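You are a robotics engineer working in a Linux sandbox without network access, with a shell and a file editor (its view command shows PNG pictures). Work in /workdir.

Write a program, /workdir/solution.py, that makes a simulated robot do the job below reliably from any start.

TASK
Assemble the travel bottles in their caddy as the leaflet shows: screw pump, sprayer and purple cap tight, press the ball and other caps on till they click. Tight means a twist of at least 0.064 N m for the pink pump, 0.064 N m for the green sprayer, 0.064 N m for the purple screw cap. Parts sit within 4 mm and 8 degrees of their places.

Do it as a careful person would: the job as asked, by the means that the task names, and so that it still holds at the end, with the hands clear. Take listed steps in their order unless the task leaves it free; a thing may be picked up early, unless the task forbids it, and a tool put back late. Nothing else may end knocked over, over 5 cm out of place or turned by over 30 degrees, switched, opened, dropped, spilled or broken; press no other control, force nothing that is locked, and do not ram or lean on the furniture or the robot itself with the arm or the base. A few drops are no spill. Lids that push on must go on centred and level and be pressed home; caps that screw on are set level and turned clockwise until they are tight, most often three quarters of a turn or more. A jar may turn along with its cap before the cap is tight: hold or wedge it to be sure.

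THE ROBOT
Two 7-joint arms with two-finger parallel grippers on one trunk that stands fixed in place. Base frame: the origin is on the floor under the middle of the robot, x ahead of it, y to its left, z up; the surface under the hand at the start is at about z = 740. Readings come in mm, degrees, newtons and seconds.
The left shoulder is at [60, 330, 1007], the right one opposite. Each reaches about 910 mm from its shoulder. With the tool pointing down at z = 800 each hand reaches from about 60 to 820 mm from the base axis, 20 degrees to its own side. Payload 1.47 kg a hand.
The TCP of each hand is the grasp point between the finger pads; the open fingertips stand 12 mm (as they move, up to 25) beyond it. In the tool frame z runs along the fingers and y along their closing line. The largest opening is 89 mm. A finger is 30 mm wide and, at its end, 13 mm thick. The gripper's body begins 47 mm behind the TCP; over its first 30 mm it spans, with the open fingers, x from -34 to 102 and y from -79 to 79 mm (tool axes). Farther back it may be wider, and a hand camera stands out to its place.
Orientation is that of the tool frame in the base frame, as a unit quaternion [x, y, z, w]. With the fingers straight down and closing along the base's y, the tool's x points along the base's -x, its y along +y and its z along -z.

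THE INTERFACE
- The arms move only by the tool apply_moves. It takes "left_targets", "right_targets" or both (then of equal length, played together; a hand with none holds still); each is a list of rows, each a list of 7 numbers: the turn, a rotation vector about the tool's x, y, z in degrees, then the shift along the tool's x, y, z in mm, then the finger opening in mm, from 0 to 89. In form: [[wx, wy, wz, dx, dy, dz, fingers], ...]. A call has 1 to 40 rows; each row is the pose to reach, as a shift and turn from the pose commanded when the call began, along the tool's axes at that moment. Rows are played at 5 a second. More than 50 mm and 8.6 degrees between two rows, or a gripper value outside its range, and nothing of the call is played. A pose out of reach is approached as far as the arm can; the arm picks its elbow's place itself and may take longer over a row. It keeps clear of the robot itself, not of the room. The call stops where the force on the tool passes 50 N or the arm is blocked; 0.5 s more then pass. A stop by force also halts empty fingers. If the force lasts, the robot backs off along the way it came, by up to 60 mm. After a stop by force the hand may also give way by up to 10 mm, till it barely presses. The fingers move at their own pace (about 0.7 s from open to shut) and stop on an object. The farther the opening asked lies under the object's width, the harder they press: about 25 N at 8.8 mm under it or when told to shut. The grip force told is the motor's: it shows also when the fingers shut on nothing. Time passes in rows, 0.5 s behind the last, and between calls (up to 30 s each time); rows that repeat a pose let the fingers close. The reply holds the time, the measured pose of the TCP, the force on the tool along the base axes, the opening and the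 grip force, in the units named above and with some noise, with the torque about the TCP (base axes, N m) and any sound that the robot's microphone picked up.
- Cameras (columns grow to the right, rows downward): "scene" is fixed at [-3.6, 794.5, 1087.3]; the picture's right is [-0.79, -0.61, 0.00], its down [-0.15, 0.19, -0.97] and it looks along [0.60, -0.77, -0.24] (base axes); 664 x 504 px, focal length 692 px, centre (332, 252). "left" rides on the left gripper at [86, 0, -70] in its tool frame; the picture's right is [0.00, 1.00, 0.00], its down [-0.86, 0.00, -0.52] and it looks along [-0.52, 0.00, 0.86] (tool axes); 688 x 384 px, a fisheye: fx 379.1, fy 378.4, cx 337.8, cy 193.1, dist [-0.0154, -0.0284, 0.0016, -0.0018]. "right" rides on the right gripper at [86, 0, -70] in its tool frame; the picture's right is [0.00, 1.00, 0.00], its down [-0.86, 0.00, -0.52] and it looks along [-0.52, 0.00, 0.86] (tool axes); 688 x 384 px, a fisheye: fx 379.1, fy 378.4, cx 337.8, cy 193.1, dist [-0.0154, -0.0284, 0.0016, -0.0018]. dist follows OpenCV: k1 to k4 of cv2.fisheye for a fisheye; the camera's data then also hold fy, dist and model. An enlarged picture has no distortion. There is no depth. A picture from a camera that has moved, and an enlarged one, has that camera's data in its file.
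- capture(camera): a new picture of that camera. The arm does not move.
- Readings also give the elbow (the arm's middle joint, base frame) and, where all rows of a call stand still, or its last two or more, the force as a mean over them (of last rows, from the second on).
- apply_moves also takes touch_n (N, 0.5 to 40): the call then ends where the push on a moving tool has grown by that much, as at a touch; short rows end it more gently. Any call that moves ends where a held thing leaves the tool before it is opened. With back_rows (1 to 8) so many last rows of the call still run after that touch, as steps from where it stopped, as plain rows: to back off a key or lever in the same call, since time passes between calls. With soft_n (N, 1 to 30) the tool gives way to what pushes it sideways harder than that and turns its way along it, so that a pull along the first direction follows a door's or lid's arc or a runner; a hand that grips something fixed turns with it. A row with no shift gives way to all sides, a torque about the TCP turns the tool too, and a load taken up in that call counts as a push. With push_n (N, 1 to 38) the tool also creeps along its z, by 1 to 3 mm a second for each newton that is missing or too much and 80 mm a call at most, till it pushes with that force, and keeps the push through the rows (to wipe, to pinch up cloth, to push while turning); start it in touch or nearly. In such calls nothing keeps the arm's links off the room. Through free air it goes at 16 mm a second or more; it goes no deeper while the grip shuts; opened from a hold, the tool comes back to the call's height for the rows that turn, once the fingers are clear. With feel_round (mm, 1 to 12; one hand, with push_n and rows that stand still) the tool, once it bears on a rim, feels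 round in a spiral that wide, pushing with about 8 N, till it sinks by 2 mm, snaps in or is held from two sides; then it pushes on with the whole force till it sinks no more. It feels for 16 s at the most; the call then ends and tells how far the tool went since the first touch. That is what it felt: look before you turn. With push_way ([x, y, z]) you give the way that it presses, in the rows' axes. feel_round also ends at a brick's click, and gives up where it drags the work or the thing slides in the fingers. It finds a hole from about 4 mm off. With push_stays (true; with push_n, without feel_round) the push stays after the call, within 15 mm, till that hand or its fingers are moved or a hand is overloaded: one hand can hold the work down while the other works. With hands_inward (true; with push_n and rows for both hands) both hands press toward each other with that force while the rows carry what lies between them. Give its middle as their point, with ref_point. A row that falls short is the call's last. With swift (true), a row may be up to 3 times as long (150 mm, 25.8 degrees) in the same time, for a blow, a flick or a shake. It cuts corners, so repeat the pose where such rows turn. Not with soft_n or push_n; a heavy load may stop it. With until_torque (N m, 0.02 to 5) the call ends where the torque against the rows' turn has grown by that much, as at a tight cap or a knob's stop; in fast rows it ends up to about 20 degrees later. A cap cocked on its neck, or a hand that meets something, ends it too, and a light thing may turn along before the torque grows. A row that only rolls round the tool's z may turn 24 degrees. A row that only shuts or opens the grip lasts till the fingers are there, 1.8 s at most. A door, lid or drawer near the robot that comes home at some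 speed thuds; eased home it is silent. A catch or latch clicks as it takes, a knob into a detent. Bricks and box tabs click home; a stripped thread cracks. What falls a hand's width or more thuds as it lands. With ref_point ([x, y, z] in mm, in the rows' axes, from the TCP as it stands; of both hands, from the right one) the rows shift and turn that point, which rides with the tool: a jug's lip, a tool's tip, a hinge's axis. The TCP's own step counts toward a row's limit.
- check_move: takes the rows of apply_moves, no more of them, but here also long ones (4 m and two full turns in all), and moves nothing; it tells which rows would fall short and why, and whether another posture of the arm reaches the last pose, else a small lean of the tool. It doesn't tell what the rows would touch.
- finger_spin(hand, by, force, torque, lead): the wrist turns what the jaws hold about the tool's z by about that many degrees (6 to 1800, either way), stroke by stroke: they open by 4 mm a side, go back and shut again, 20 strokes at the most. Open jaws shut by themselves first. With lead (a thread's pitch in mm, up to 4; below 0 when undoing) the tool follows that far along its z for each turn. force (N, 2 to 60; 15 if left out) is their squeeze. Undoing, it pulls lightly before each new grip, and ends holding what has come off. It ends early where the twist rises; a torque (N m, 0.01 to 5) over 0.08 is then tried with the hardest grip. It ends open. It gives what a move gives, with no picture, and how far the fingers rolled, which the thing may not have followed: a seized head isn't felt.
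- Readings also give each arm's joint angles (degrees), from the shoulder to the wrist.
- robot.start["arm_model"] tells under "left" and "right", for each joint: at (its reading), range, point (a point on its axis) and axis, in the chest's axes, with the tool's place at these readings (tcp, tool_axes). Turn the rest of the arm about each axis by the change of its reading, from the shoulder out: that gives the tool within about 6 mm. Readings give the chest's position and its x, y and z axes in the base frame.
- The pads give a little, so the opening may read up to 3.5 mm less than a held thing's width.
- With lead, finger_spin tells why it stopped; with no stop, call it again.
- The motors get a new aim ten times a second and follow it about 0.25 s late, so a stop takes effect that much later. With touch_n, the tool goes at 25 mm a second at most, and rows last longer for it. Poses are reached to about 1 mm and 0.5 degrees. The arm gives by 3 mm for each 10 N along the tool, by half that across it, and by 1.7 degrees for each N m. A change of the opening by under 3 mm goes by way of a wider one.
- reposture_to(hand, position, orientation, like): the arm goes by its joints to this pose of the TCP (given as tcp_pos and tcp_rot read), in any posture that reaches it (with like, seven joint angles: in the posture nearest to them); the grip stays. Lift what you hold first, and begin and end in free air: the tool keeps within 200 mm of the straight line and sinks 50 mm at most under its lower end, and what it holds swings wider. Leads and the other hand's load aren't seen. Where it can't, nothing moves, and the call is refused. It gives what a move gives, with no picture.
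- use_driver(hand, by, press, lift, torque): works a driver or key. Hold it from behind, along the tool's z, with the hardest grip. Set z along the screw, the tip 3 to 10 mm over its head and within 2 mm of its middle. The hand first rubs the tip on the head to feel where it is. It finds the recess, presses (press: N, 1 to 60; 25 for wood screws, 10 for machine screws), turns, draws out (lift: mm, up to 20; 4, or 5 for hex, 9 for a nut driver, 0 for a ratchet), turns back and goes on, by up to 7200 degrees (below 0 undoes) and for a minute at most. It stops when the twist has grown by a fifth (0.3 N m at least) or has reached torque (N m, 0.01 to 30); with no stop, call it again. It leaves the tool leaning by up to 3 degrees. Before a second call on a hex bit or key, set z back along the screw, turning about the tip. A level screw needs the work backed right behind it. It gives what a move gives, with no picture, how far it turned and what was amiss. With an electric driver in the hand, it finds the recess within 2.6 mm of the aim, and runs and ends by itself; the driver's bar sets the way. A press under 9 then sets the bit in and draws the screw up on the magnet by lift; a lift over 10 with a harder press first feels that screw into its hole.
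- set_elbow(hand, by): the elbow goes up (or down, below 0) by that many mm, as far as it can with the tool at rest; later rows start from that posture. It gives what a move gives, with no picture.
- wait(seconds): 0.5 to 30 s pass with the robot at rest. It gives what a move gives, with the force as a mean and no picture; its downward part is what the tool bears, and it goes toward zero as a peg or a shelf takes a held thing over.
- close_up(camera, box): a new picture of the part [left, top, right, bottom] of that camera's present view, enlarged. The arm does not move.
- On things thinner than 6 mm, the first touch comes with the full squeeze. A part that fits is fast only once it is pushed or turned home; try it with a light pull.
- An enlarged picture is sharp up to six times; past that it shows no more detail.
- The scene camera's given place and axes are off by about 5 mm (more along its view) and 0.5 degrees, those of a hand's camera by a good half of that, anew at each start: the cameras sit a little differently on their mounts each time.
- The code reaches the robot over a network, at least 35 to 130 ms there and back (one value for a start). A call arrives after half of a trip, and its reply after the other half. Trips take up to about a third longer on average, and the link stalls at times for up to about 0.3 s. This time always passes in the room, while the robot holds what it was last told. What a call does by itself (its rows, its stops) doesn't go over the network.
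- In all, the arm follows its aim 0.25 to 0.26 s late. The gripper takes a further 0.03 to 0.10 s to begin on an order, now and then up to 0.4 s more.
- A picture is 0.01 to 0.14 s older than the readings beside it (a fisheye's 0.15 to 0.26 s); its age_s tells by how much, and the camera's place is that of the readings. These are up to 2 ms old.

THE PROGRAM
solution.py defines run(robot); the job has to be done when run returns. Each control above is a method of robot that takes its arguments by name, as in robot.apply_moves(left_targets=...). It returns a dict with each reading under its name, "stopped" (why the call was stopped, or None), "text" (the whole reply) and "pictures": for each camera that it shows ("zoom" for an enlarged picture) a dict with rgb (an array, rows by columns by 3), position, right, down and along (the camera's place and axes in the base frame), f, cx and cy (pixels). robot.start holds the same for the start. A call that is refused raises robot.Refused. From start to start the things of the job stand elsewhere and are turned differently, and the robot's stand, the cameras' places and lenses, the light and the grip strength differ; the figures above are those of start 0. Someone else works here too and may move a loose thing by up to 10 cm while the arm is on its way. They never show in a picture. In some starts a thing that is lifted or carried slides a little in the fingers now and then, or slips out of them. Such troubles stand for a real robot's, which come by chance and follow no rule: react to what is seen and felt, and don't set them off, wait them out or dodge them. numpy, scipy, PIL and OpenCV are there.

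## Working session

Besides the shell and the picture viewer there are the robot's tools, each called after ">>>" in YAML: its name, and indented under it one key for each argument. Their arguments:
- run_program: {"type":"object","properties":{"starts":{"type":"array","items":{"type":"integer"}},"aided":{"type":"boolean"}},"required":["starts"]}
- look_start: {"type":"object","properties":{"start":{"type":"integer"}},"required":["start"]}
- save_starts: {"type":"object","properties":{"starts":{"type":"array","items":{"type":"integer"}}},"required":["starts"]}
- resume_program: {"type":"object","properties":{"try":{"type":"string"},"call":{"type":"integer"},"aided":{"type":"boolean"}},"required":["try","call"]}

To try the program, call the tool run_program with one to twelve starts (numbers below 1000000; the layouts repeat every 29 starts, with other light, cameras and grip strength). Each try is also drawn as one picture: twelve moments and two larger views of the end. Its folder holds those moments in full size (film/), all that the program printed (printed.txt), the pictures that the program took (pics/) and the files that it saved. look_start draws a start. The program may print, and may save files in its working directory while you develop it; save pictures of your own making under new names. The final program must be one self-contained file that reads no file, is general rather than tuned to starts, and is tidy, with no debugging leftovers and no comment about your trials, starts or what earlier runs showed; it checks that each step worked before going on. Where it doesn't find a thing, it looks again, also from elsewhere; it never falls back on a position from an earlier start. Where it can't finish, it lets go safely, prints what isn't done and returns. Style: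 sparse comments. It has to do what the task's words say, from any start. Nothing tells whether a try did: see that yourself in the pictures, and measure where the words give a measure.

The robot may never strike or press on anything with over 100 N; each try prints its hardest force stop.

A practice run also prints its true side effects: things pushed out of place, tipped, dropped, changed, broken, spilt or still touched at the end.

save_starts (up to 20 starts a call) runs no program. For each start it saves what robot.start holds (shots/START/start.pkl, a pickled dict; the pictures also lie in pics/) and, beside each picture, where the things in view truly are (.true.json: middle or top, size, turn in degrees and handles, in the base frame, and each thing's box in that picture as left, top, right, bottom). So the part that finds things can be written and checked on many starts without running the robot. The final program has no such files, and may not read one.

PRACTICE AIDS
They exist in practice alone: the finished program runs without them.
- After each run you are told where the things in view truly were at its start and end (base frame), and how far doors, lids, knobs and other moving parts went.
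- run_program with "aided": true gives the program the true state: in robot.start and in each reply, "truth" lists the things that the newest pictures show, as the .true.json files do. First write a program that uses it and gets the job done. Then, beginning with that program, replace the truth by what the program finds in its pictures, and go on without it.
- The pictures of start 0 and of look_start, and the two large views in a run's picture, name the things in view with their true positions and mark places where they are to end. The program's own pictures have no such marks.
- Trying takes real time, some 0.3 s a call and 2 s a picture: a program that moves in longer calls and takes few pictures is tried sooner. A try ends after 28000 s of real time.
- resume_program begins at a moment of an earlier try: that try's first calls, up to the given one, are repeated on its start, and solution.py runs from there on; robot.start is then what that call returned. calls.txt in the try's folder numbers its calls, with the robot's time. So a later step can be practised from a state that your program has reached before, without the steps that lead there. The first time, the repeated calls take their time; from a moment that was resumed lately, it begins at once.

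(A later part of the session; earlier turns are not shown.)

```bash
cd /workdir/dev; cat p5_scene.py p6_plan.py
```

```text
def votes(views, colour, points):
    """The share of the views that see a colour at each point."""
    seen = [view.clear(points) for view in views]
    return sum(view.share(colour, points) * s for view, s in zip(views, seen)) / (sum(seen) + 0.5)


def best_views(views, point, others, count=5):
    usable = [v for v in views if v.clear(point + lattice(20, 20)).mean() > 0.7
              and not any(t.hides(v.eye, point[None] + 8 * UP)[0] for t in others)]
    return sorted(usable, key=lambda v: v.pixel_size(point))[:count]


def yawed(angles):
    return turn(np.multiply.outer(np.asarray(angles, float), UP))


def tipped(tilt, step, span=360.0):
    return [upright(np.cos(np.radians(tilt)) * UP + np.sin(np.radians(tilt)) * h)
            for h in heading(np.arange(0.0, span, step))]


FLAT = dict(shift=(20.0, 20.0, 0.01), twist=(0.01, 0.01, 10.0))


class Scene:
    """Where everything is; a thing that is in a hand or not yet found has no place."""

    def __init__(self):
        self.board, self.rack, self.caddy = make_board(), make_rack(), make_caddy()
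        self.leaflet, self.basket, self.shirt = make_leaflet(), make_basket(), make_shirt()
        self.steps = make_steps()
        self.parts = sum(self.steps, [])
        self.mounted = []
        self.ball_out = False

    @property
    def table(self):
        return self.board.p[2] - 8.0

    @property
    def wall(self):
        """The y of the wall and window beyond the table's left end."""
        return 550.0 if self.board.p is None else self.board.p[1] + 650.0

    def furniture(self):
        return [t for t in (self.leaflet, self.basket, self.shirt, self.rack) if t.p is not None]

    def things(self, *without):
        names = [t.name for t in without]
        return [t for t in (*self.furniture(), self.caddy, *self.parts) if t.p is not None and t.name not in names]

    def loose(self):
        return [part for part in self.parts if part not in self.mounted]

    def stack(self, cup):
        return [part for part in self.mounted if part.cup == cup]

    def foot(self, cup):
        stack = self.stack(cup)
        return stack[0].p if stack else self.caddy.point([CUPS[cup], 0.0, 4.0])

    def seat(self, part):
        return part.at(self.foot(part.cup) + part.rest * UP, np.eye(3))

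    def headroom(self, part):
        """How far over its seat a part is clear of what it goes on."""
        below = max(t.point(t.corners)[:, 2].max() for t in (self.caddy, *self.stack(part.cup)))
        return max(35.0, below + 16.0 - self.seat(part).p[2] - part.corners[:, 2].min())

    def inset(self, points):
        """How far points lie inside the board's edge."""
        x, y, _ = np.moveaxis(abs(self.board.local(points)), -1, 0)
        return np.minimum(280.0 - x, 140.0 - y)

    def floor(self, points):
        return self.table + 8.0 * (self.inset(points) > -1.0)

    def room(self, points, p, R, things, far=16.0):
        """For each tool pose, how near the points that ride with the tool come to anything."""
        if not len(p):
            return np.zeros(0)
        world = (p[:, None] + points @ R.swapaxes(1, 2)).astype(np.float32)
        low, high = world.min((0, 1)) - far, world.max((0, 1)) + far
        gaps = np.minimum(2.0 * (world[..., 2] - self.floor(world)) - 1.5, far)
        for thing in things:
            if (thing.centre + thing.size > low).all() and (thing.centre - thing.size < high).all():
                gaps = np.minimum(gaps, thing.gap(world, far))
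        return gaps.min(1)

    def field(self, step, height):
        """A grid over the board and its surroundings."""
        return self.board.point(np.stack(np.broadcast_arrays(*np.ogrid[-420:420:step, -260:290:step], height), -1))

    def find_board(self, views):
        grid = np.stack(np.broadcast_arrays(*np.ogrid[150:900:5, -550:600:5], TABLE + 8.0), -1)
        felt = ndimage.binary_opening(votes(views, 'felt', grid) > 0.4, iterations=2)
        labels, count = ndimage.label(ndimage.binary_dilation(felt, iterations=4))
        if not count:
            raise Trouble('the board is not in sight')
        spots = grid[felt & (labels == np.bincount(labels[felt]).argmax())][:, :2]
        centre, (a, b), slant = cv2.minAreaRect(spots.astype(np.float32))
        yaw = (slant if a > b else slant + 90.0) % 180.0 - 180.0
        self.board.p, self.board.R = np.array([*centre, TABLE + 8.0]), yawed(yaw)
        fit(self.board, views, (30, 15, 8, 4), **FLAT)

    def find_furniture(self, views):
        fit(self.board, views, (8, 4), **FLAT)
        for thing, offset, yaw in ((self.leaflet, (235, 20, -8), 0), (self.basket, (90, 475, -8), 0),
                                   (self.shirt, (40, -495, -8), 0)):
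            thing.p, thing.R = self.board.p + offset, yawed(yaw)
            found = sweep(thing, views, yawed(np.arange(-20, 21, 5)), lattice(80, 10), 8.0)
            fit(found, views, (12, 8, 4), **FLAT)
            thing.p, thing.R = found.p, found.R
        self.rack.p, self.rack.R = self.board.point([160, 85, 0]), self.board.R

    def find_rack(self, views):
        near, tried = best_views(views, self.rack.centre, []), []
        for span, step, slant in ((24, 4, 8), (104, 8, 32)):
            found = sweep(self.rack, near, yawed(np.arange(-slant, slant + 1, step)) @ self.rack.R, lattice(span, step), 3.0)
            tried.append((fit(found, near, (5, 3, 2), **FLAT), found))
            if tried[0][0] > 0.35:
                break
        found = max(tried, key=lambda pair: pair[0])[1]
        self.rack.p, self.rack.R = found.p, found.R

    def outside(self, points, things, margin):
        return np.min([t.gap(points, margin + 1) for t in things], 0) > margin

    def find_caddy(self, views):
        grid = self.field(4, 9.0)
        free = self.outside(grid - 7 * UP, self.furniture(), 0.0)
        probes = [(x, y, 'white') for x in (-86, -30, 30, 86) for y in (-21, 21)]
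        probes += [(x + dx, -25, colour) for colour, x in CUPS.items() for dx in (-7, 7)]
        maps = {c: ndimage.maximum_filter(votes(views, c, grid) * free, 2) for c in ('white', *CUPS)}
        turns = yawed(np.arange(0, 360, 4))
        scores = np.array([sum(np.roll(maps[c], -np.round((R @ [x, y, 0])[:2] / 4).astype(int), (0, 1))
                               for x, y, c in probes) for R in turns])
        k, *cell = np.unravel_index(scores.argmax(), scores.shape)
        self.shift_caddy(grid[tuple(cell)] - 9 * UP, self.board.R @ turns[k])
        near = best_views(views, self.caddy.centre, self.furniture(), 6)
        whole = joined([self.caddy, *self.mounted])
        whole = sweep(whole, near, yawed([-3, 0, 3]) @ whole.R, lattice(8, 2), 1.5)
        self.shift_caddy(whole.p, whole.R)
        self.check_caddy(near)
        for bottle in self.steps[0]:
            if bottle in self.mounted and likeness(bottle, near, self.things(bottle), 2.0) < 0.2:
                self.mounted = [part for part in self.mounted if part.cup != bottle.cup]

    def shift_caddy(self, p, R):
        for part in self.mounted:
            part.p = p + R @ self.caddy.local(part.p)
        self.caddy.p, self.caddy.R = p, R

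    def check_caddy(self, views, cup=None, doubtful=()):
        """Fits the caddy with all that it holds, then the bottle in one cup."""
        carried = [part for part in self.mounted if part not in doubtful]
        whole = joined([self.caddy, *carried])
        if fit(whole, views, others=[*doubtful, *self.things(self.caddy, *self.mounted)], **FLAT) < 0.25:
            raise Trouble('the caddy is not where it was')
        self.shift_caddy(whole.p, whole.R)
        parts = [part for part in carried if part.cup == cup]
        if parts:
            stack = joined(parts)
            if fit(stack, views, (2.5, 1.5, 1), (2, 2, 0.01), 0.01, [*doubtful, *self.things(*parts)]) < 0.25:
                raise Trouble(f'the {parts[0].name} is not in its cup')
            shift = stack.p - parts[0].p
            for part in self.stack(cup):
                part.p = part.p + shift

    def sits(self, part, foot):
        offset = part.p - foot
        return np.hypot(*offset[:2]) < 4 and angle(part.axis, UP) < 8 and part.home - 4 < offset[2] < part.rest + 3.5

    def check_mounted(self, views, part):
        """Fits a part that has been put on; returns how high it sits over the cup's floor."""
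        self.check_caddy(views, part.cup, [part])
        foot = self.caddy.point([CUPS[part.cup], 0.0, 4.0]) if part.kind == 'bottle' else self.foot(part.cup)
        twin = part.at(part.p, np.eye(3))
        if fit(twin, views, (7, 5, 3, 1.5), (0.3, 0.3, 8), 2, self.things(part)) < 0.2 or not self.sits(twin, foot):
            self.mounted.remove(part)
            raise Trouble(f'the {part.name} does not sit right')
        if part.kind != 'bottle':
            part.p = np.array([*foot[:2], twin.p[2]])
        return twin.p[2] - foot[2]

    def in_holder(self, part):
        return part.kind == 'ball' and np.linalg.norm(part.p - self.rack.point(HOLDER)) < 6

    def support(self, part):
        """The height that the fingers must stay over when they hold the part."""
        floor = self.floor(part.centre)
        return part.p[2] + 7.0 if part.kind == 'ball' and part.p[2] > floor + 9 and part.axis[2] > 0.9 else floor

    def check_loose(self, views, part):
        """Fits a part that stands or lies about; one view only tells how it has moved over the table."""
        others = self.things(part)
        if self.in_holder(part):
            whole = joined([self.rack, part])
            fit(whole, views, (4, 2.5, 1.5), (3, 3, 0.01), (0.01, 0.01, 0.3), self.things(part, self.rack))
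            part.p = whole.point(HOLDER)
            there = likeness(part, views) > 0.2
        elif len(views) == 1:
            there = fit(part, views, (4, 2.5, 1.5), (4, 4, 0.01), (0.01, 0.01, 3), others) > 0.25
        else:
            there = fit(part, views, others=others) > 0.3
            self.settle(views, part)
        if part.kind == 'ball':
            self.ball_out = there != self.in_holder(part)
        if not there:
            raise Trouble(f'the {part.name} is not where it was')

    def settle(self, views, part):
        """Tells a cap's open end from its top, and sets a part square on the surface if the views allow it."""
        if part.kind == 'cap':
            ends = part.point([[0.0, 0.0, 0.0], [0.0, 0.0, part.corners[:, 2].max()]])
            if self.hollow(views, part, ends[1], part.axis) - self.hollow(views, part, ends[0], -part.axis) > 0.5 * part.handled:
                part.p, part.R = ends[1], upright(-part.axis)
        lying = part.kind == 'cap' and abs(part.axis[2]) < 0.4
        if part.kind != 'pump' and (lying or part.axis[2] > 0.9):
            R = upright(part.axis * [1, 1, 0] if lying else UP)
            twin = part.at(part.centre - R @ part.middle, R)
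            twin.p[2] = self.floor(twin.centre) + lying * part.radius
            others, sunk = self.things(part), abs(twin.centre[2] - part.centre[2])
            score = fit(twin, views, (2.5, 1.5), (5, 5, 0.3), (0.01, 0.01, 10), others)
            if sunk < 4 and (angle(twin.axis, part.axis) < 6 or score > 0.9 * likeness(part, views, others)):
                part.p, part.R = twin.p, twin.R

    def hollow(self, views, part, end, normal):
        """Evidence from enlarged views that an end of a cap is open: its top shows as a plain disc."""
        grid = lattice(13, 0.25).reshape(105, 105, 3)
        points, evidence = end + grid @ part.R.T, 0.0
        probes = points[20:-20:8, 20:-20:8].reshape(-1, 3)
        for view in views:
            hidden = np.any([~view.clear(probes), *(t.hides(view.eye, probes) for t in self.things(part))], 0)
            if view.dist is None and unit(view.eye - end) @ normal > 0.3 and hidden.mean() < 0.15:
                patch = np.dstack([view.sample(channel, points) for channel in cv2.split(view.logs())])
                slopes = np.array(np.gradient(cv2.GaussianBlur(patch, (0, 0), 1.4)[::2, ::2], 0.5, axis=(0, 1)))
                slope = np.sqrt((slopes ** 2).sum((0, 3)))
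                least = min(np.percentile(slope[np.linalg.norm(grid[::2, ::2] - shift, axis=-1) < 10], 80)
                            for shift in lattice(2.5, 0.5))
                evidence += np.clip((least - 0.145) / 0.04, -1, 1)
        return evidence

    def spots(self, views, colour):
        """Places where the views agree on a colour, outside all that is known."""
        grid = np.array([self.field(5, height) for height in (4.0, 15.0, 40.0)])
        agreed = votes(views, colour, grid) * self.outside(grid, self.things(), 2.0)
        agreed = ndimage.gaussian_filter(agreed, (0, 1, 1)).max(0)
        agreed *= (agreed == ndimage.maximum_filter(agreed, 3)) & self.outside(grid[1], self.furniture(), 5.0)
        spots = []
        while agreed.max() > 0.3 and len(spots) < 6:
            p = grid[0][np.unravel_index(agreed.argmax(), agreed.shape)]
            agreed[np.linalg.norm(grid[0] - p, axis=-1) < 20] = 0
            spots.append(np.array([*p[:2], self.floor(p)]))
        return spots

    def guesses(self, part, spot, views):
        """The part, fitted to the views in each of the ways it may rest near the spot."""
        radius = part.radius
        ways = {'bottle': [([np.eye(3)], 30.5), (tipped(88, 30), radius + 2), (tipped(45, 45), 36.0)],
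                'pump': [(tipped(95, 20), radius), (tipped(120, 20), radius + 4)],
                'cap': [([np.eye(3)], 14.0), (tipped(90, 30), radius)],
                'ball': [([np.eye(3)], 11.0), (tipped(90, 30), radius)]}[part.kind]
        found = []
        for turns, height in ways:
            start = part.at(spot + height * UP - part.middle, np.eye(3))
            twin = sweep(start, views[:4], turns, lattice(radius, radius / 3, (-3.0, 3.0)), 2.5)
            found.append((fit(twin, views, (7, 4, 2.5)), twin))
        return found

    def find_parts(self, views, wanted):
        for part in wanted:
            part.p = None
        for part in wanted:
            if part.kind == 'ball' and not self.ball_out:
                part.p, part.R = self.rack.point(HOLDER), np.eye(3)
        for colour in dict.fromkeys(part.colour for part in wanted if part.p is None):
            spots = self.spots(views, colour)
            for part in (part for part in wanted if part.colour == colour):
                known, tried = self.things(), []
                for spot in spots:
                    near = best_views(views, spot + 10 * UP, self.furniture())
                    if near and self.outside(spot + 12 * UP, known, -4.0):
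                        tried += self.guesses(part, spot, near)
                tried = [(score, twin) for score, twin in tried if self.outside(twin.centre, known, 4.0)
                         and twin.point(twin.corners)[:, 2].min() > self.table - 5]
                if part.handled:
                    twin = self.seat(part)
                    tried.append((fit(twin, best_views(views, twin.centre, []), (7, 4, 2.5), others=known), twin))
                score, twin = max(tried, key=lambda pair: pair[0], default=(0.0, None))
                if score > 0.2:
                    near = best_views(views, twin.centre, self.furniture(), 8)
                    fit(twin, near, (3, 2, 1.5))
                    part.p, part.R = twin.p, twin.R
                    self.settle(near, part)
                elif part.kind == 'ball':
                    part.p, part.R = self.rack.point(HOLDER), np.eye(3)

    def shelves(self, part, arms):
        """Ways for a part to come down on the freest spots of the board."""
        grid = self.field(20, 0.0).reshape(-1, 3)
        grid = grid[self.inset(grid) > 40]
        room = np.min([t.gap(grid + 10 * UP, 100.0) for t in self.things(part)], 0)
        score = room - np.max([np.linalg.norm((grid - arm.shoulder)[:, :2], axis=1) for arm in arms], 0).clip(520) / 4
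        for spot in part.shelved:
            score[np.linalg.norm(grid - spot, axis=1) < 60] -= 40
        places = []
        for _ in range(3):
            spot = grid[score.argmax()]
            score[np.linalg.norm(grid - spot, axis=1) < 70] = -np.inf
            places += [part.at(spot, np.eye(3))] * (part.kind != 'pump')
            places += [part.at(spot + (part.radius + 4.0) * UP - R @ part.middle, R) for R in tipped(90, 45)]
        return places


def shell(xs, ys, zs, step):
    """Points on the faces of a box."""
    lines = [np.linspace(a, b, int(np.ceil(abs(b - a) / step)) + 1) for a, b in (xs, ys, zs)]
    grid = np.stack(np.meshgrid(*lines, indexing='ij'), -1)
    inner = np.zeros(grid.shape[:3], bool)
    inner[1:-1, 1:-1, 1:-1] = True
    return grid[~inner]


@functools.cache
def hand_points(opening, closing=0.0):
    """The surface of the closing fingers, the gripper, its camera and the room the wrist may take, in the tool frame."""
    tip, w = fingertip(opening), opening / 2
    wedge = shell((-15, 15), (0, 1), (0, 54), 7.5)
    wedge = np.concatenate([wedge, (wedge * [1, 0.5, 1])[(wedge[:, 1] > 0) & ((abs(wedge[:, 0]) == 15) | (wedge[:, 2] == 0))]])
    x, share, depth = wedge.T
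    wedge = np.column_stack([x, w - closing / 2 + share * (13.0 + closing / 2 + 0.41 * depth), tip - depth])
    finger = np.concatenate([wedge, shell((-15, 15), (w + 8, w + 35), (tip - 70, tip - 54), 15),
                             shell((-8, 8), (w + 20, w + 36), (-85, -42), 16)])
    wrist = [r * heading(np.arange(0.0, 360.0, 10.0)) + z * UP
             for z, r in ((-180, 70), (-195, 100), (-205, 125), (-230, 135), (-260, 135), (-290, 135))]
    return np.concatenate([finger, finger * [1, -1, 1], shell((-34, 34), (-50, 50), (-160, -47), 23),
                           shell((-55, -34), (-30, 30), (-118, -70), 16), shell((45, 102), (-15, 15), (-83, -57), 15), *wrist])


class Holds:
    """Ways for a part to lie between the pads: its place and axes in the tool frame, and a cost."""

    def __init__(self, p, R, cost):
        self.p, self.R, self.cost = np.array(p), np.array(R), np.array(cost)

    @classmethod
    def present(cls, arm):
        return cls([arm.load.p], [arm.load.R], [0.0])

    @classmethod
    def of(cls, part):
        tip, half = fingertip(2 * part.radius), (part.grip[1] - part.grip[0]) / 2
        step = max(2.5, half / 6)
        pad = shell((-15, 15), (part.radius, part.radius), (tip - 39, tip), 4.0)
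        found = []
        for slant in SLANTS:
            R = turn([0.0, slant, 0.0]) @ DOWN_TOOL
            across, along = np.mgrid[-4:5, -8:9].reshape(2, -1, 1) * step
            middles = tip * UP + across * R[:, 0] + along * R[:, 2]
            x, _, z = np.moveaxis(middles[:, None] + np.arange(0.5 - half, half)[:, None] * R[:, 2], -1, 0)
            bite = np.minimum(np.minimum(15.0 - abs(x), tip - z), z - tip + 37.0)
            length, bite = (bite > 1).sum(1), bite.max(1)
            origins = middles - R[:, 2] * np.mean(part.grip)
            fits = (length >= min(11, 1.2 * half)) & (bite >= (4.5 if part.radius > 7 else 2.4))
            fits &= origins[:, 2] + (part.corners @ R[2]).min() > -42
            fits[fits] = part.at(np.zeros(3), R).gap(pad - origins[fits, None], 1.0).min(1, initial=1.0) > -0.5
            costs = 1.5 * (1 - np.minimum(length / min(2 * half, 22), 1)) + np.maximum(9 - bite, 0) / 6
            costs += abs(across[:, 0]) / 12 * abs(np.cos(np.radians(slant))) ** 4 + 0.4 * (slant != 0)
            found += [(p, R, cost) for p, cost in zip(origins[fits], costs[fits])]
        return cls(*zip(*found))


def strain(arm, p, R):
    """A cost for tool poses that lean or come near the arm's limits."""
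    lean = angle(R[:, :, 2], -UP)
    stretch, wrist = arm.stretch(p, R), abs(arm.wrist(p, R))
    spare = np.minimum(np.minimum(ARM_REACH - stretch, stretch - 200.0), p[:, 0] - 250.0 * R[:, 0, 2] - 160.0)
    cost = (lean / 45) ** 2 + np.maximum(50 - spare, 0) / 40 + (wrist / 140) ** 4
    return np.where((lean > 60) | (spare < 5) | (wrist > 160), np.inf, cost)


class Stances:
    """The tool poses with which an arm has a part at a given place: one for each hold and each turn about its axis."""

    def __init__(self, scene, arm, part, holds, things, lift):
        self.scene, self.arm, self.part, self.things, self.lift = scene, arm, part, things, lift
        self.points = hand_points(part.spread, part.spread - 2 * part.radius)
        lying = abs(part.axis[2]) < 0.94
        level = unit(cross(UP, part.axis if lying else heading(arm.outward(part.p))))
        level = unit(level - (level @ part.axis) * part.axis)
        frames = np.column_stack([cross(level, part.axis), level, part.axis]) @ yawed(np.arange(0, 360, 7.5 if lying else 15))
        self.R = frames[None] @ holds.R.swapaxes(1, 2)[:, None]
        self.p = part.p - np.einsum('hsij,hj->hsi', self.R, holds.p)
        self.way = unit(UP - self.R[..., 2:, 1] * self.R[..., 1])
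        hull = self.points[ConvexHull(self.points).vertices]
        lowest = self.p[..., 2] + (self.R[..., 2, :] @ hull.T).min(-1)
        open_ = (self.R[..., 2, 2] < -0.5) & (lowest > scene.support(part) + 1.4)
        self.cost = np.full(open_.shape, np.inf)
        if open_.any():
            p, R = self.p[open_], self.R[open_]
            self.cost[open_] = np.maximum(strain(arm, p, R), strain(arm, p + lift * self.way[open_], R))
        self.checked = np.zeros(len(self.cost), bool)

    def check(self, hold):
        """Adds the cost of tight places on the way in."""
        for offset in (0.0, 0.3, 0.6, 1.0):
            left = np.isfinite(self.cost[hold])
            if self.checked[hold] or not left.any():
                break
            p = self.p[hold, left] + offset * self.lift * self.way[hold, left]
            room = self.scene.room(self.points, p, self.R[hold, left], self.things, 7.0)
            self.cost[hold, left] += np.where(room < 0.0, np.inf, (7.0 - room) / (6.0 if offset else 3.0) + 5.0 * (room < 1.3))
        self.checked[hold] = True

    def pose(self, hold, spin=None):
        k = hold, self.cost[hold].argmin() if spin is None else spin
        return self.p[k], self.R[k], self.way[k] * self.lift

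    def reached(self, hold, spin=None):
        """Asks the robot whether it reaches a pose; if not, strikes off all that are like it."""
        p, R, back = self.pose(hold, spin)
        self.arm.job.make_room(self.arm)
        over = self.arm.drawn_in(np.array([*p[:2], max(self.arm.aim_p[2], p[2] + 80)]), R)
        if self.arm.can_follow(self.arm.path([(over, R), (p + back, R), (p, R)])):
            return True
        self.shun(R, np.inf)
        return False

    def shun(self, R, cost):
        self.cost[alike(self.R, R, 18.0)] += cost


def cheapest(holds, chains, limit=np.inf, confirm=True):
    """The best hold and chain of stances; a chain is all that one arm has to do with one hold."""
    while chains:
        totals = np.array([holds.cost + sum(s.cost.min(1) for s in chain) for chain in chains])
        k, hold = np.unravel_index(totals.argmin(), totals.shape)
        if not totals[k, hold] < limit:
            return None
        unchecked = [s for s in chains[k] if not s.checked[hold]]
        if unchecked:
            unchecked[0].check(hold)
        elif not confirm or all(s.reached(hold) for s in chains[k]):
            return totals[k, hold], hold, chains[k]
    return None
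```

```bash
cd /workdir/dev; sed -n 1,320p p7_job.py
```

```text
class Job:
    def __init__(self, robot):
        self.robot, self.reply = robot, robot.start
        self.arms = [Arm(self, 'left'), Arm(self, 'right')]
        self.scene = Scene()
        self.finished, self.setbacks = [], collections.Counter()
        self.current, self.dragged = self.scene.caddy, np.zeros(3)
        self.clicked = self.unsure = False

    def call(self, name, **arguments):
        reply = getattr(self.robot, name)(**arguments)
        if 'left_tcp_pos' in reply:
            self.reply = reply
        self.clicked |= 'snap' in reply['text'] or 'click' in reply['text']
        return reply

    # Getting about

    def follow(self, paths):
        """Runs a path for each of the arms at once, in stages; returns whether they got to the end."""
        done, count = 0, max(map(len, paths.values()))
        while done < count:
            end = min(done + min(arm.tuck() for arm in paths), count)
            stage = {arm: (path + path[-1:] * count)[max(done - 1, 0):end] for arm, path in paths.items()}
            reply = self.call('apply_moves', **{f'{arm.side}_targets': arm.rows(poses) for arm, poses in stage.items()})
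            if any([arm.arrived(poses[-1], reply) for arm, poses in stage.items()]):
                return False
            done = end
        return True

    def together(self, goals):
        self.follow({arm: arm.path([goal]) for arm, goal in zip(self.arms, goals)})

    def parking(self, arm):
        y = min(600.0 * arm.sign, self.scene.wall - 140.0)
        p = np.array([570.0 - 0.45 * abs(y), y, 1060.0])
        return p, attitude(arm.outward(p))

    def park(self, arm):
        if np.linalg.norm(arm.aim_p - self.parking(arm)[0]) > 20:
            self.route(arm, *self.parking(arm))

    def make_room(self, arm):
        self.park(self.arms[arm is self.arms[0]])
        arm.tuck(1190.0)
        if arm.cramped():
            arm.unwind()

    def travel(self, arm, p, R):
        self.make_room(arm)
        self.route(arm, p, R)

    def route(self, arm, p, R):
        path = self.clear_path(arm, p, R)
        if not path:
            arm.unwind()
            path = self.clear_path(arm, p, R)
        if not path:
            raise Trouble(f'the {arm.side} arm finds no clear way')
        if not self.follow({arm: path}):
            raise Trouble(f'the {arm.side} arm was stopped on its way')
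        arm.tuck()

    def clear_path(self, arm, p, R):
        """The lowest way to a pose that is clear; far ways lead over all loose things."""
        scene, points = self.scene, arm.points()
        things = scene.things()
        ends, axes = np.array([arm.aim_p, p]), np.array([arm.aim_R, R])
        need = min(14.0, scene.room(points, ends, axes, things).min() - 2.0)
        heights = ends[:, 2]
        if np.linalg.norm((p - arm.aim_p)[:2]) > 80:
            heights = np.maximum(heights, scene.board.p[2] + 130.0 - (axes[:, 2] @ points.T).min(1))
        for rise, draw in ((0, 0), (40, 0), (40, 80), (100, 40), (160, 140)):
            over = [np.array([*q[:2], max(z, heights.min() + rise)]) for q, z in zip(ends, heights)]
            over = [arm.drawn_in(q, M, draw) if q[2] > end[2] else q for q, M, end in zip(over, axes, ends)]
            goals = [(over[0], arm.aim_R)] * 2 * int(over[0][2] > ends[0, 2]) + [(over[1], R)]
            goals += [(over[1], R), (p, R)] * int(over[1][2] > p[2])
            fine_p, fine_R = (np.array(column) for column in zip(*arm.path(goals, 16.0)))
            if scene.room(points, fine_p, fine_R, things).min() >= need and arm.can_follow(arm.path(goals)):
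                return arm.path(goals)
        return None

    # Looking

    def survey_views(self, shift):
        """Pictures of the board and its surroundings from both hands, high above it."""
        views = []
        for x, y, z, yaw, lean in SURVEY:
            goals = []
            for arm in self.arms:
                R = attitude(yaw * arm.sign, [0.0, -lean, 0.0])
                p = self.scene.board.p * [1, 1, 0] + [x + shift, y * arm.sign, z]
                goals.append((arm.drawn_in(p, R), R))
            self.together(goals)
            views += [arm.look() for arm in self.arms]
        return views

    def first_survey(self):
        self.together([(np.array([300.0, 170.0 * arm.sign, 1080.0]), attitude(-160.0 * arm.sign)) for arm in self.arms])
        views = [arm.look() for arm in self.arms]
        self.balance(views)
        self.scene.find_board(views)
        views += self.survey_views(0.0)
        self.balance(views)
        calibrate(self.arms, views, self.scene.board)
        self.scene.find_furniture(views)
        self.find_all(views)

    def balance(self, views):
        for arm in self.arms:
            arm.cast = colour_cast([view for view in views if view.arm is arm])
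        for view in views:
            view.layers.clear()

    def find_all(self, views):
        self.together([self.parking(arm) for arm in self.arms])
        self.scene.find_rack(views)
        self.scene.find_caddy(views)
        self.finished = [part for part in self.finished if part in self.scene.mounted]
        held = [arm.part for arm in self.arms]
        self.scene.find_parts(views, [part for part in self.scene.loose() if part not in held])
        self.unsure = False

    def survey(self, shift):
        for arm in self.arms:
            self.park(arm)
        self.find_all(self.survey_views(shift))

    def examine(self, arm, thing, points):
        """Two enlarged pictures of a thing from different sides; of a lying cap, one of each end."""
        scene, target = self.scene, points.mean(0)
        outward = arm.outward(target)
        leans = [np.zeros(3), *np.concatenate([lean * heading(outward + np.arange(0.0, 360.0, 45.0)) for lean in (15, 30, 45)])]
        yaws, leans = np.tile(np.arange(-135, 136, 22.5), len(leans)), np.repeat(leans, 13, 0)
        R = attitude(outward + yaws, leans)
        p = target - R @ ([30.0, 55.0 * arm.sign, 150.0] if arm.load else [0.0, 0.0, 130.0])
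        rays = unit(p + R @ LENS - target)
        cost = strain(arm, p, R)
        free = np.flatnonzero(np.isfinite(cost))
        cost[free[scene.room(arm.points(), p[free], R[free], scene.things()) < 15]] = np.inf
        lying, facing = abs(thing.axis[2]) < 0.7, rays @ thing.axis
        by_ends = lying and getattr(thing, 'kind', '') == 'cap'
        for k in np.flatnonzero(np.isfinite(cost)):
            probes = thing.centre + (lattice(6, 6) @ thing.R.T + 14.0 * np.sign(facing[k]) * thing.axis if by_ends
                                     else lattice(8, 8, (6.0,)))
            cost[k] += 6 * np.any([t.hides(p[k] + R[k] @ LENS, probes) for t in scene.things(thing)], 0).mean()
        sight = cross(rays, thing.axis) if lying else rays
        pairs = abs(yaws[:, None] - yaws) / 200 + np.maximum(35 - angle(sight[:, None], sight), 0) / 4
        if by_ends:
            cost += 8.0 * np.maximum(0.78 - abs(facing), 0)
            pairs = np.where(facing[:, None] * facing < 0, 0.0, 3.0 + pairs)
        views, last = [], None
        for _ in range(6):
            total = cost + (pairs[last] if views else (pairs + cost).min(1) + abs(yaws - arm.wrist_now()) / 200)
            k = total.argmin()
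            if len(views) == 2 or np.isinf(total[k]):
                break
            try:
                self.travel(arm, p[k], R[k])
                views, last = views + [arm.look(points)], k
            except Trouble:
                cost[alike(R, R[k], 25.0)] = np.inf
        if not views:
            raise Trouble(f'no good view of the {thing.name}')
        return views

    # Planning

    def taking(self, arm, part, holds, *without):
        lift = 80.0 if part.kind == 'pump' and part.axis[2] > 0.7 else 55.0
        stances = Stances(self.scene, arm, part, holds, self.scene.things(part, *without), lift)
        for R in part.tried:
            stances.shun(R, 2.0)
        return stances

    def seating(self, arm, part, holds):
        return Stances(self.scene, arm, self.scene.seat(part), holds, self.scene.things(part), self.scene.headroom(part))

    def plan(self, part, limit=COMFORT, confirm=True):
        """The best way to bring a part to its seat with one hold."""
        holds = Holds.of(part)
        chains = [[self.taking(arm, part, holds), self.seating(arm, part, holds)] for arm in self.arms]
        return cheapest(holds, chains, limit, confirm)

    def best_shelf(self, part, held, holds, firsts, onward):
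        """The best place to put a part down at, and the plan for it.

        held: the part as it is gripped. firsts: the stances that come before, for each arm that may do it.
        onward: whether it has to go on to its seat from there."""
        scene, things, own = self.scene, self.scene.things(part), Holds.of(part)
        seats = [self.seating(arm, part, own) for arm in self.arms]
        limit, best = 5 * COMFORT, None
        for place in scene.shelves(part, self.arms):
            rest = 0.0
            if onward:
                rest = cheapest(own, [[Stances(scene, s.arm, place, own, things, 55.0), s] for s in seats], COMFORT, False)
                rest = rest[0] if rest else np.inf
            if rest < limit:
                chains = [[*firsts[arm], Stances(scene, arm, held.at(place.p, place.R), holds, things, 40.0)] for arm in firsts]
                found = cheapest(holds, chains, limit - rest, False)
                if found:
                    limit, best = rest + found[0], (place, found[2])
        return best

    # Taking and putting

    def close_on(self, arm, part, p, R):
        """From over a part, with open fingers: down, and shut."""
        if arm.steer(p, R, touch_n=4.0) and np.linalg.norm(arm.pose()[0] - p) > 2.0:
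            raise Trouble(f'something is in the way to the {part.name}')
        arm.trim(p, 0.9)
        arm.grip(0.0)
        if not arm.grips(part):
            raise Trouble(f'the fingers missed the {part.name}')

    def take(self, part, found):
        _, hold, (stances, *_) = found
        arm, (p, R, back) = stances.arm, stances.pose(hold)
        before = stances.part.at(part.p, part.R)
        part.tried.append(R)
        arm.opening = before.spread
        self.travel(arm, p + back, R)
        self.scene.check_loose([arm.look(part.point(part.corners))], part)
        change = turn(swing(before.axis, part.axis))
        p, R = part.centre + change @ (p - before.centre), change @ R
        arm.steer(p + 0.5 * back, R)
        self.close_on(arm, before, p, R)
        place = part.at(part.p, part.R)
        arm.hold(before.at(part.p, part.R))
        arm.part, part.p, part.handled = part, None, True
        arm.go(arm.aim_p + 6.0 * unit(back))
        if arm.play(self.way_out(arm, back), touch_n=2.5) and arm.grips(before):
            arm.steer(p, touch_n=3.0)
            self.release(arm, place)
            raise Trouble(f'the {part.name} is caught')
        self.scene.ball_out |= part.kind == 'ball'
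        if not arm.grips(before):
            raise Trouble(f'the {part.name} has slipped out')
        part.tried.clear()
        return arm

    def way_out(self, arm, back):
        """Lifts what has been gripped: straight, or first sideways where something hangs over it."""
        ways = []
        for side in [np.zeros(3), *40.0 * heading(np.arange(0.0, 360.0, 45.0))]:
            goals = arm.aim_p + [np.zeros(3), side, side + back]
            p = np.concatenate([np.linspace(a, b, 24) for a, b in zip(goals, goals[1:])])
            room = self.scene.room(arm.points(), p, np.tile(arm.aim_R, (len(p), 1, 1)), self.scene.things(), 4.0)
            ways.append((3.0 * min(room.min(), 1.5) + room[24:].mean() - 2.0 * side.any(), goals[2 - side.any():]))
        return arm.path([(p, arm.aim_R) for p in max(ways, key=lambda way: way[0])[1]], 20.0)

    def check_load(self, arm):
        """Measures how the part lies in the hand; a large shift is taken to be a slide along the fingers."""
        before, kept, slid = arm.held(), arm.held(), arm.held()
        views = [arm.look(before.point(before.corners))]
        if not arm.grips(arm.load):
            raise Trouble(f'the {arm.part.name} has slipped out')
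        axes = views[0].R
        score = fit(kept, views, (2, 1.5, 1), 0.3, (0.2, 0.5, 0.2), axes=axes)
        slid.p = sweep(before, views, [before.R], np.arange(-4.0, 16.0)[:, None] * axes[:, 2], 1.5).p
        if fit(slid, views, (3, 2, 1.5), (0.2, 0.3, 1.0), (0.2, 2.0, 0.2), axes=axes) > max(1.3 * score, 0.4):
            arm.hold(slid)
        elif score > 0.3:
            arm.hold(kept)

    def bring(self, arm, place, lift):
        """Brings the held part over a place; returns the tool pose that sets it down there."""
        holds = Holds.present(arm)
        stances = Stances(self.scene, arm, arm.load.at(place.p, place.R), holds, self.scene.things(), lift)
        if not cheapest(holds, [[stances]]):
            raise Trouble(f'the {place.name} cannot be put in place as it is held')
        p, R, back = stances.pose(0)
        self.travel(arm, p + back, R)
        return p, R

    def insert(self, arm, seated, R):
        """Lowers the held part onto its seat; where it lands on the rim, it tries again close by."""
        part = arm.part
        entry = seated + (part.entry - part.rest + 3.5) * UP
        over = np.array([*seated[:2], arm.pose()[0][2]])
        arm.steer(over, R)
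        arm.trim(over, 1.0)
        if arm.steer(entry, touch_n=3.0):
            raise Trouble(f'the {part.name} met something on its way down')
        for offset in [np.zeros(3), *1.8 * heading(np.arange(0.0, 720.0, 144.0)), *3.5 * heading(np.arange(0.0, 1080.0, 108.0))]:
            arm.trim(entry + offset, 0.5)
            arm.push(4.0, 12 + part.entry - part.rest)
            height = arm.pose()[0][2] - seated[2]
            if not arm.grips(part) or height < part.home - part.rest - 5.0:
                break
            if height < 3.0 + 2.0 * (part.kind == 'bottle'):
                return
            arm.go(arm.aim_p + (entry[2] - arm.pose()[0][2]) * UP)
        raise Trouble(f'the {part.name} did not go in')

    def release(self, arm, placed):
        part = arm.part
        arm.grip(arm.load.spread)
        part.p, part.R = placed.p, placed.R
        arm.part = arm.load = None
        arm.go(arm.aim_p + 50.0 * UP, step=25.0)

    def put_on(self, arm):
        scene, part = self.scene, arm.part
        mouth = scene.foot(part.cup) + lattice(22, 22, (part.entry - 24.0, part.entry))
        views = self.examine(arm, scene.seat(part), mouth)
        for view in views:
            view.cover([arm.load.point(solid.corners) for solid in part.body])
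        scene.check_caddy(views, part.cup)
        self.check_load(arm)
        seated, R = self.bring(arm, scene.seat(part), scene.headroom(part))
        self.clicked = False
        self.insert(arm, seated, R)
        if part.kind != 'bottle' and not part.screws and not self.clicked:
            arm.push(PRESS, 12)
        self.release(arm, scene.seat(part))
        scene.mounted.append(part)
        if part.kind == 'bottle' or self.clicked and not part.screws:
```

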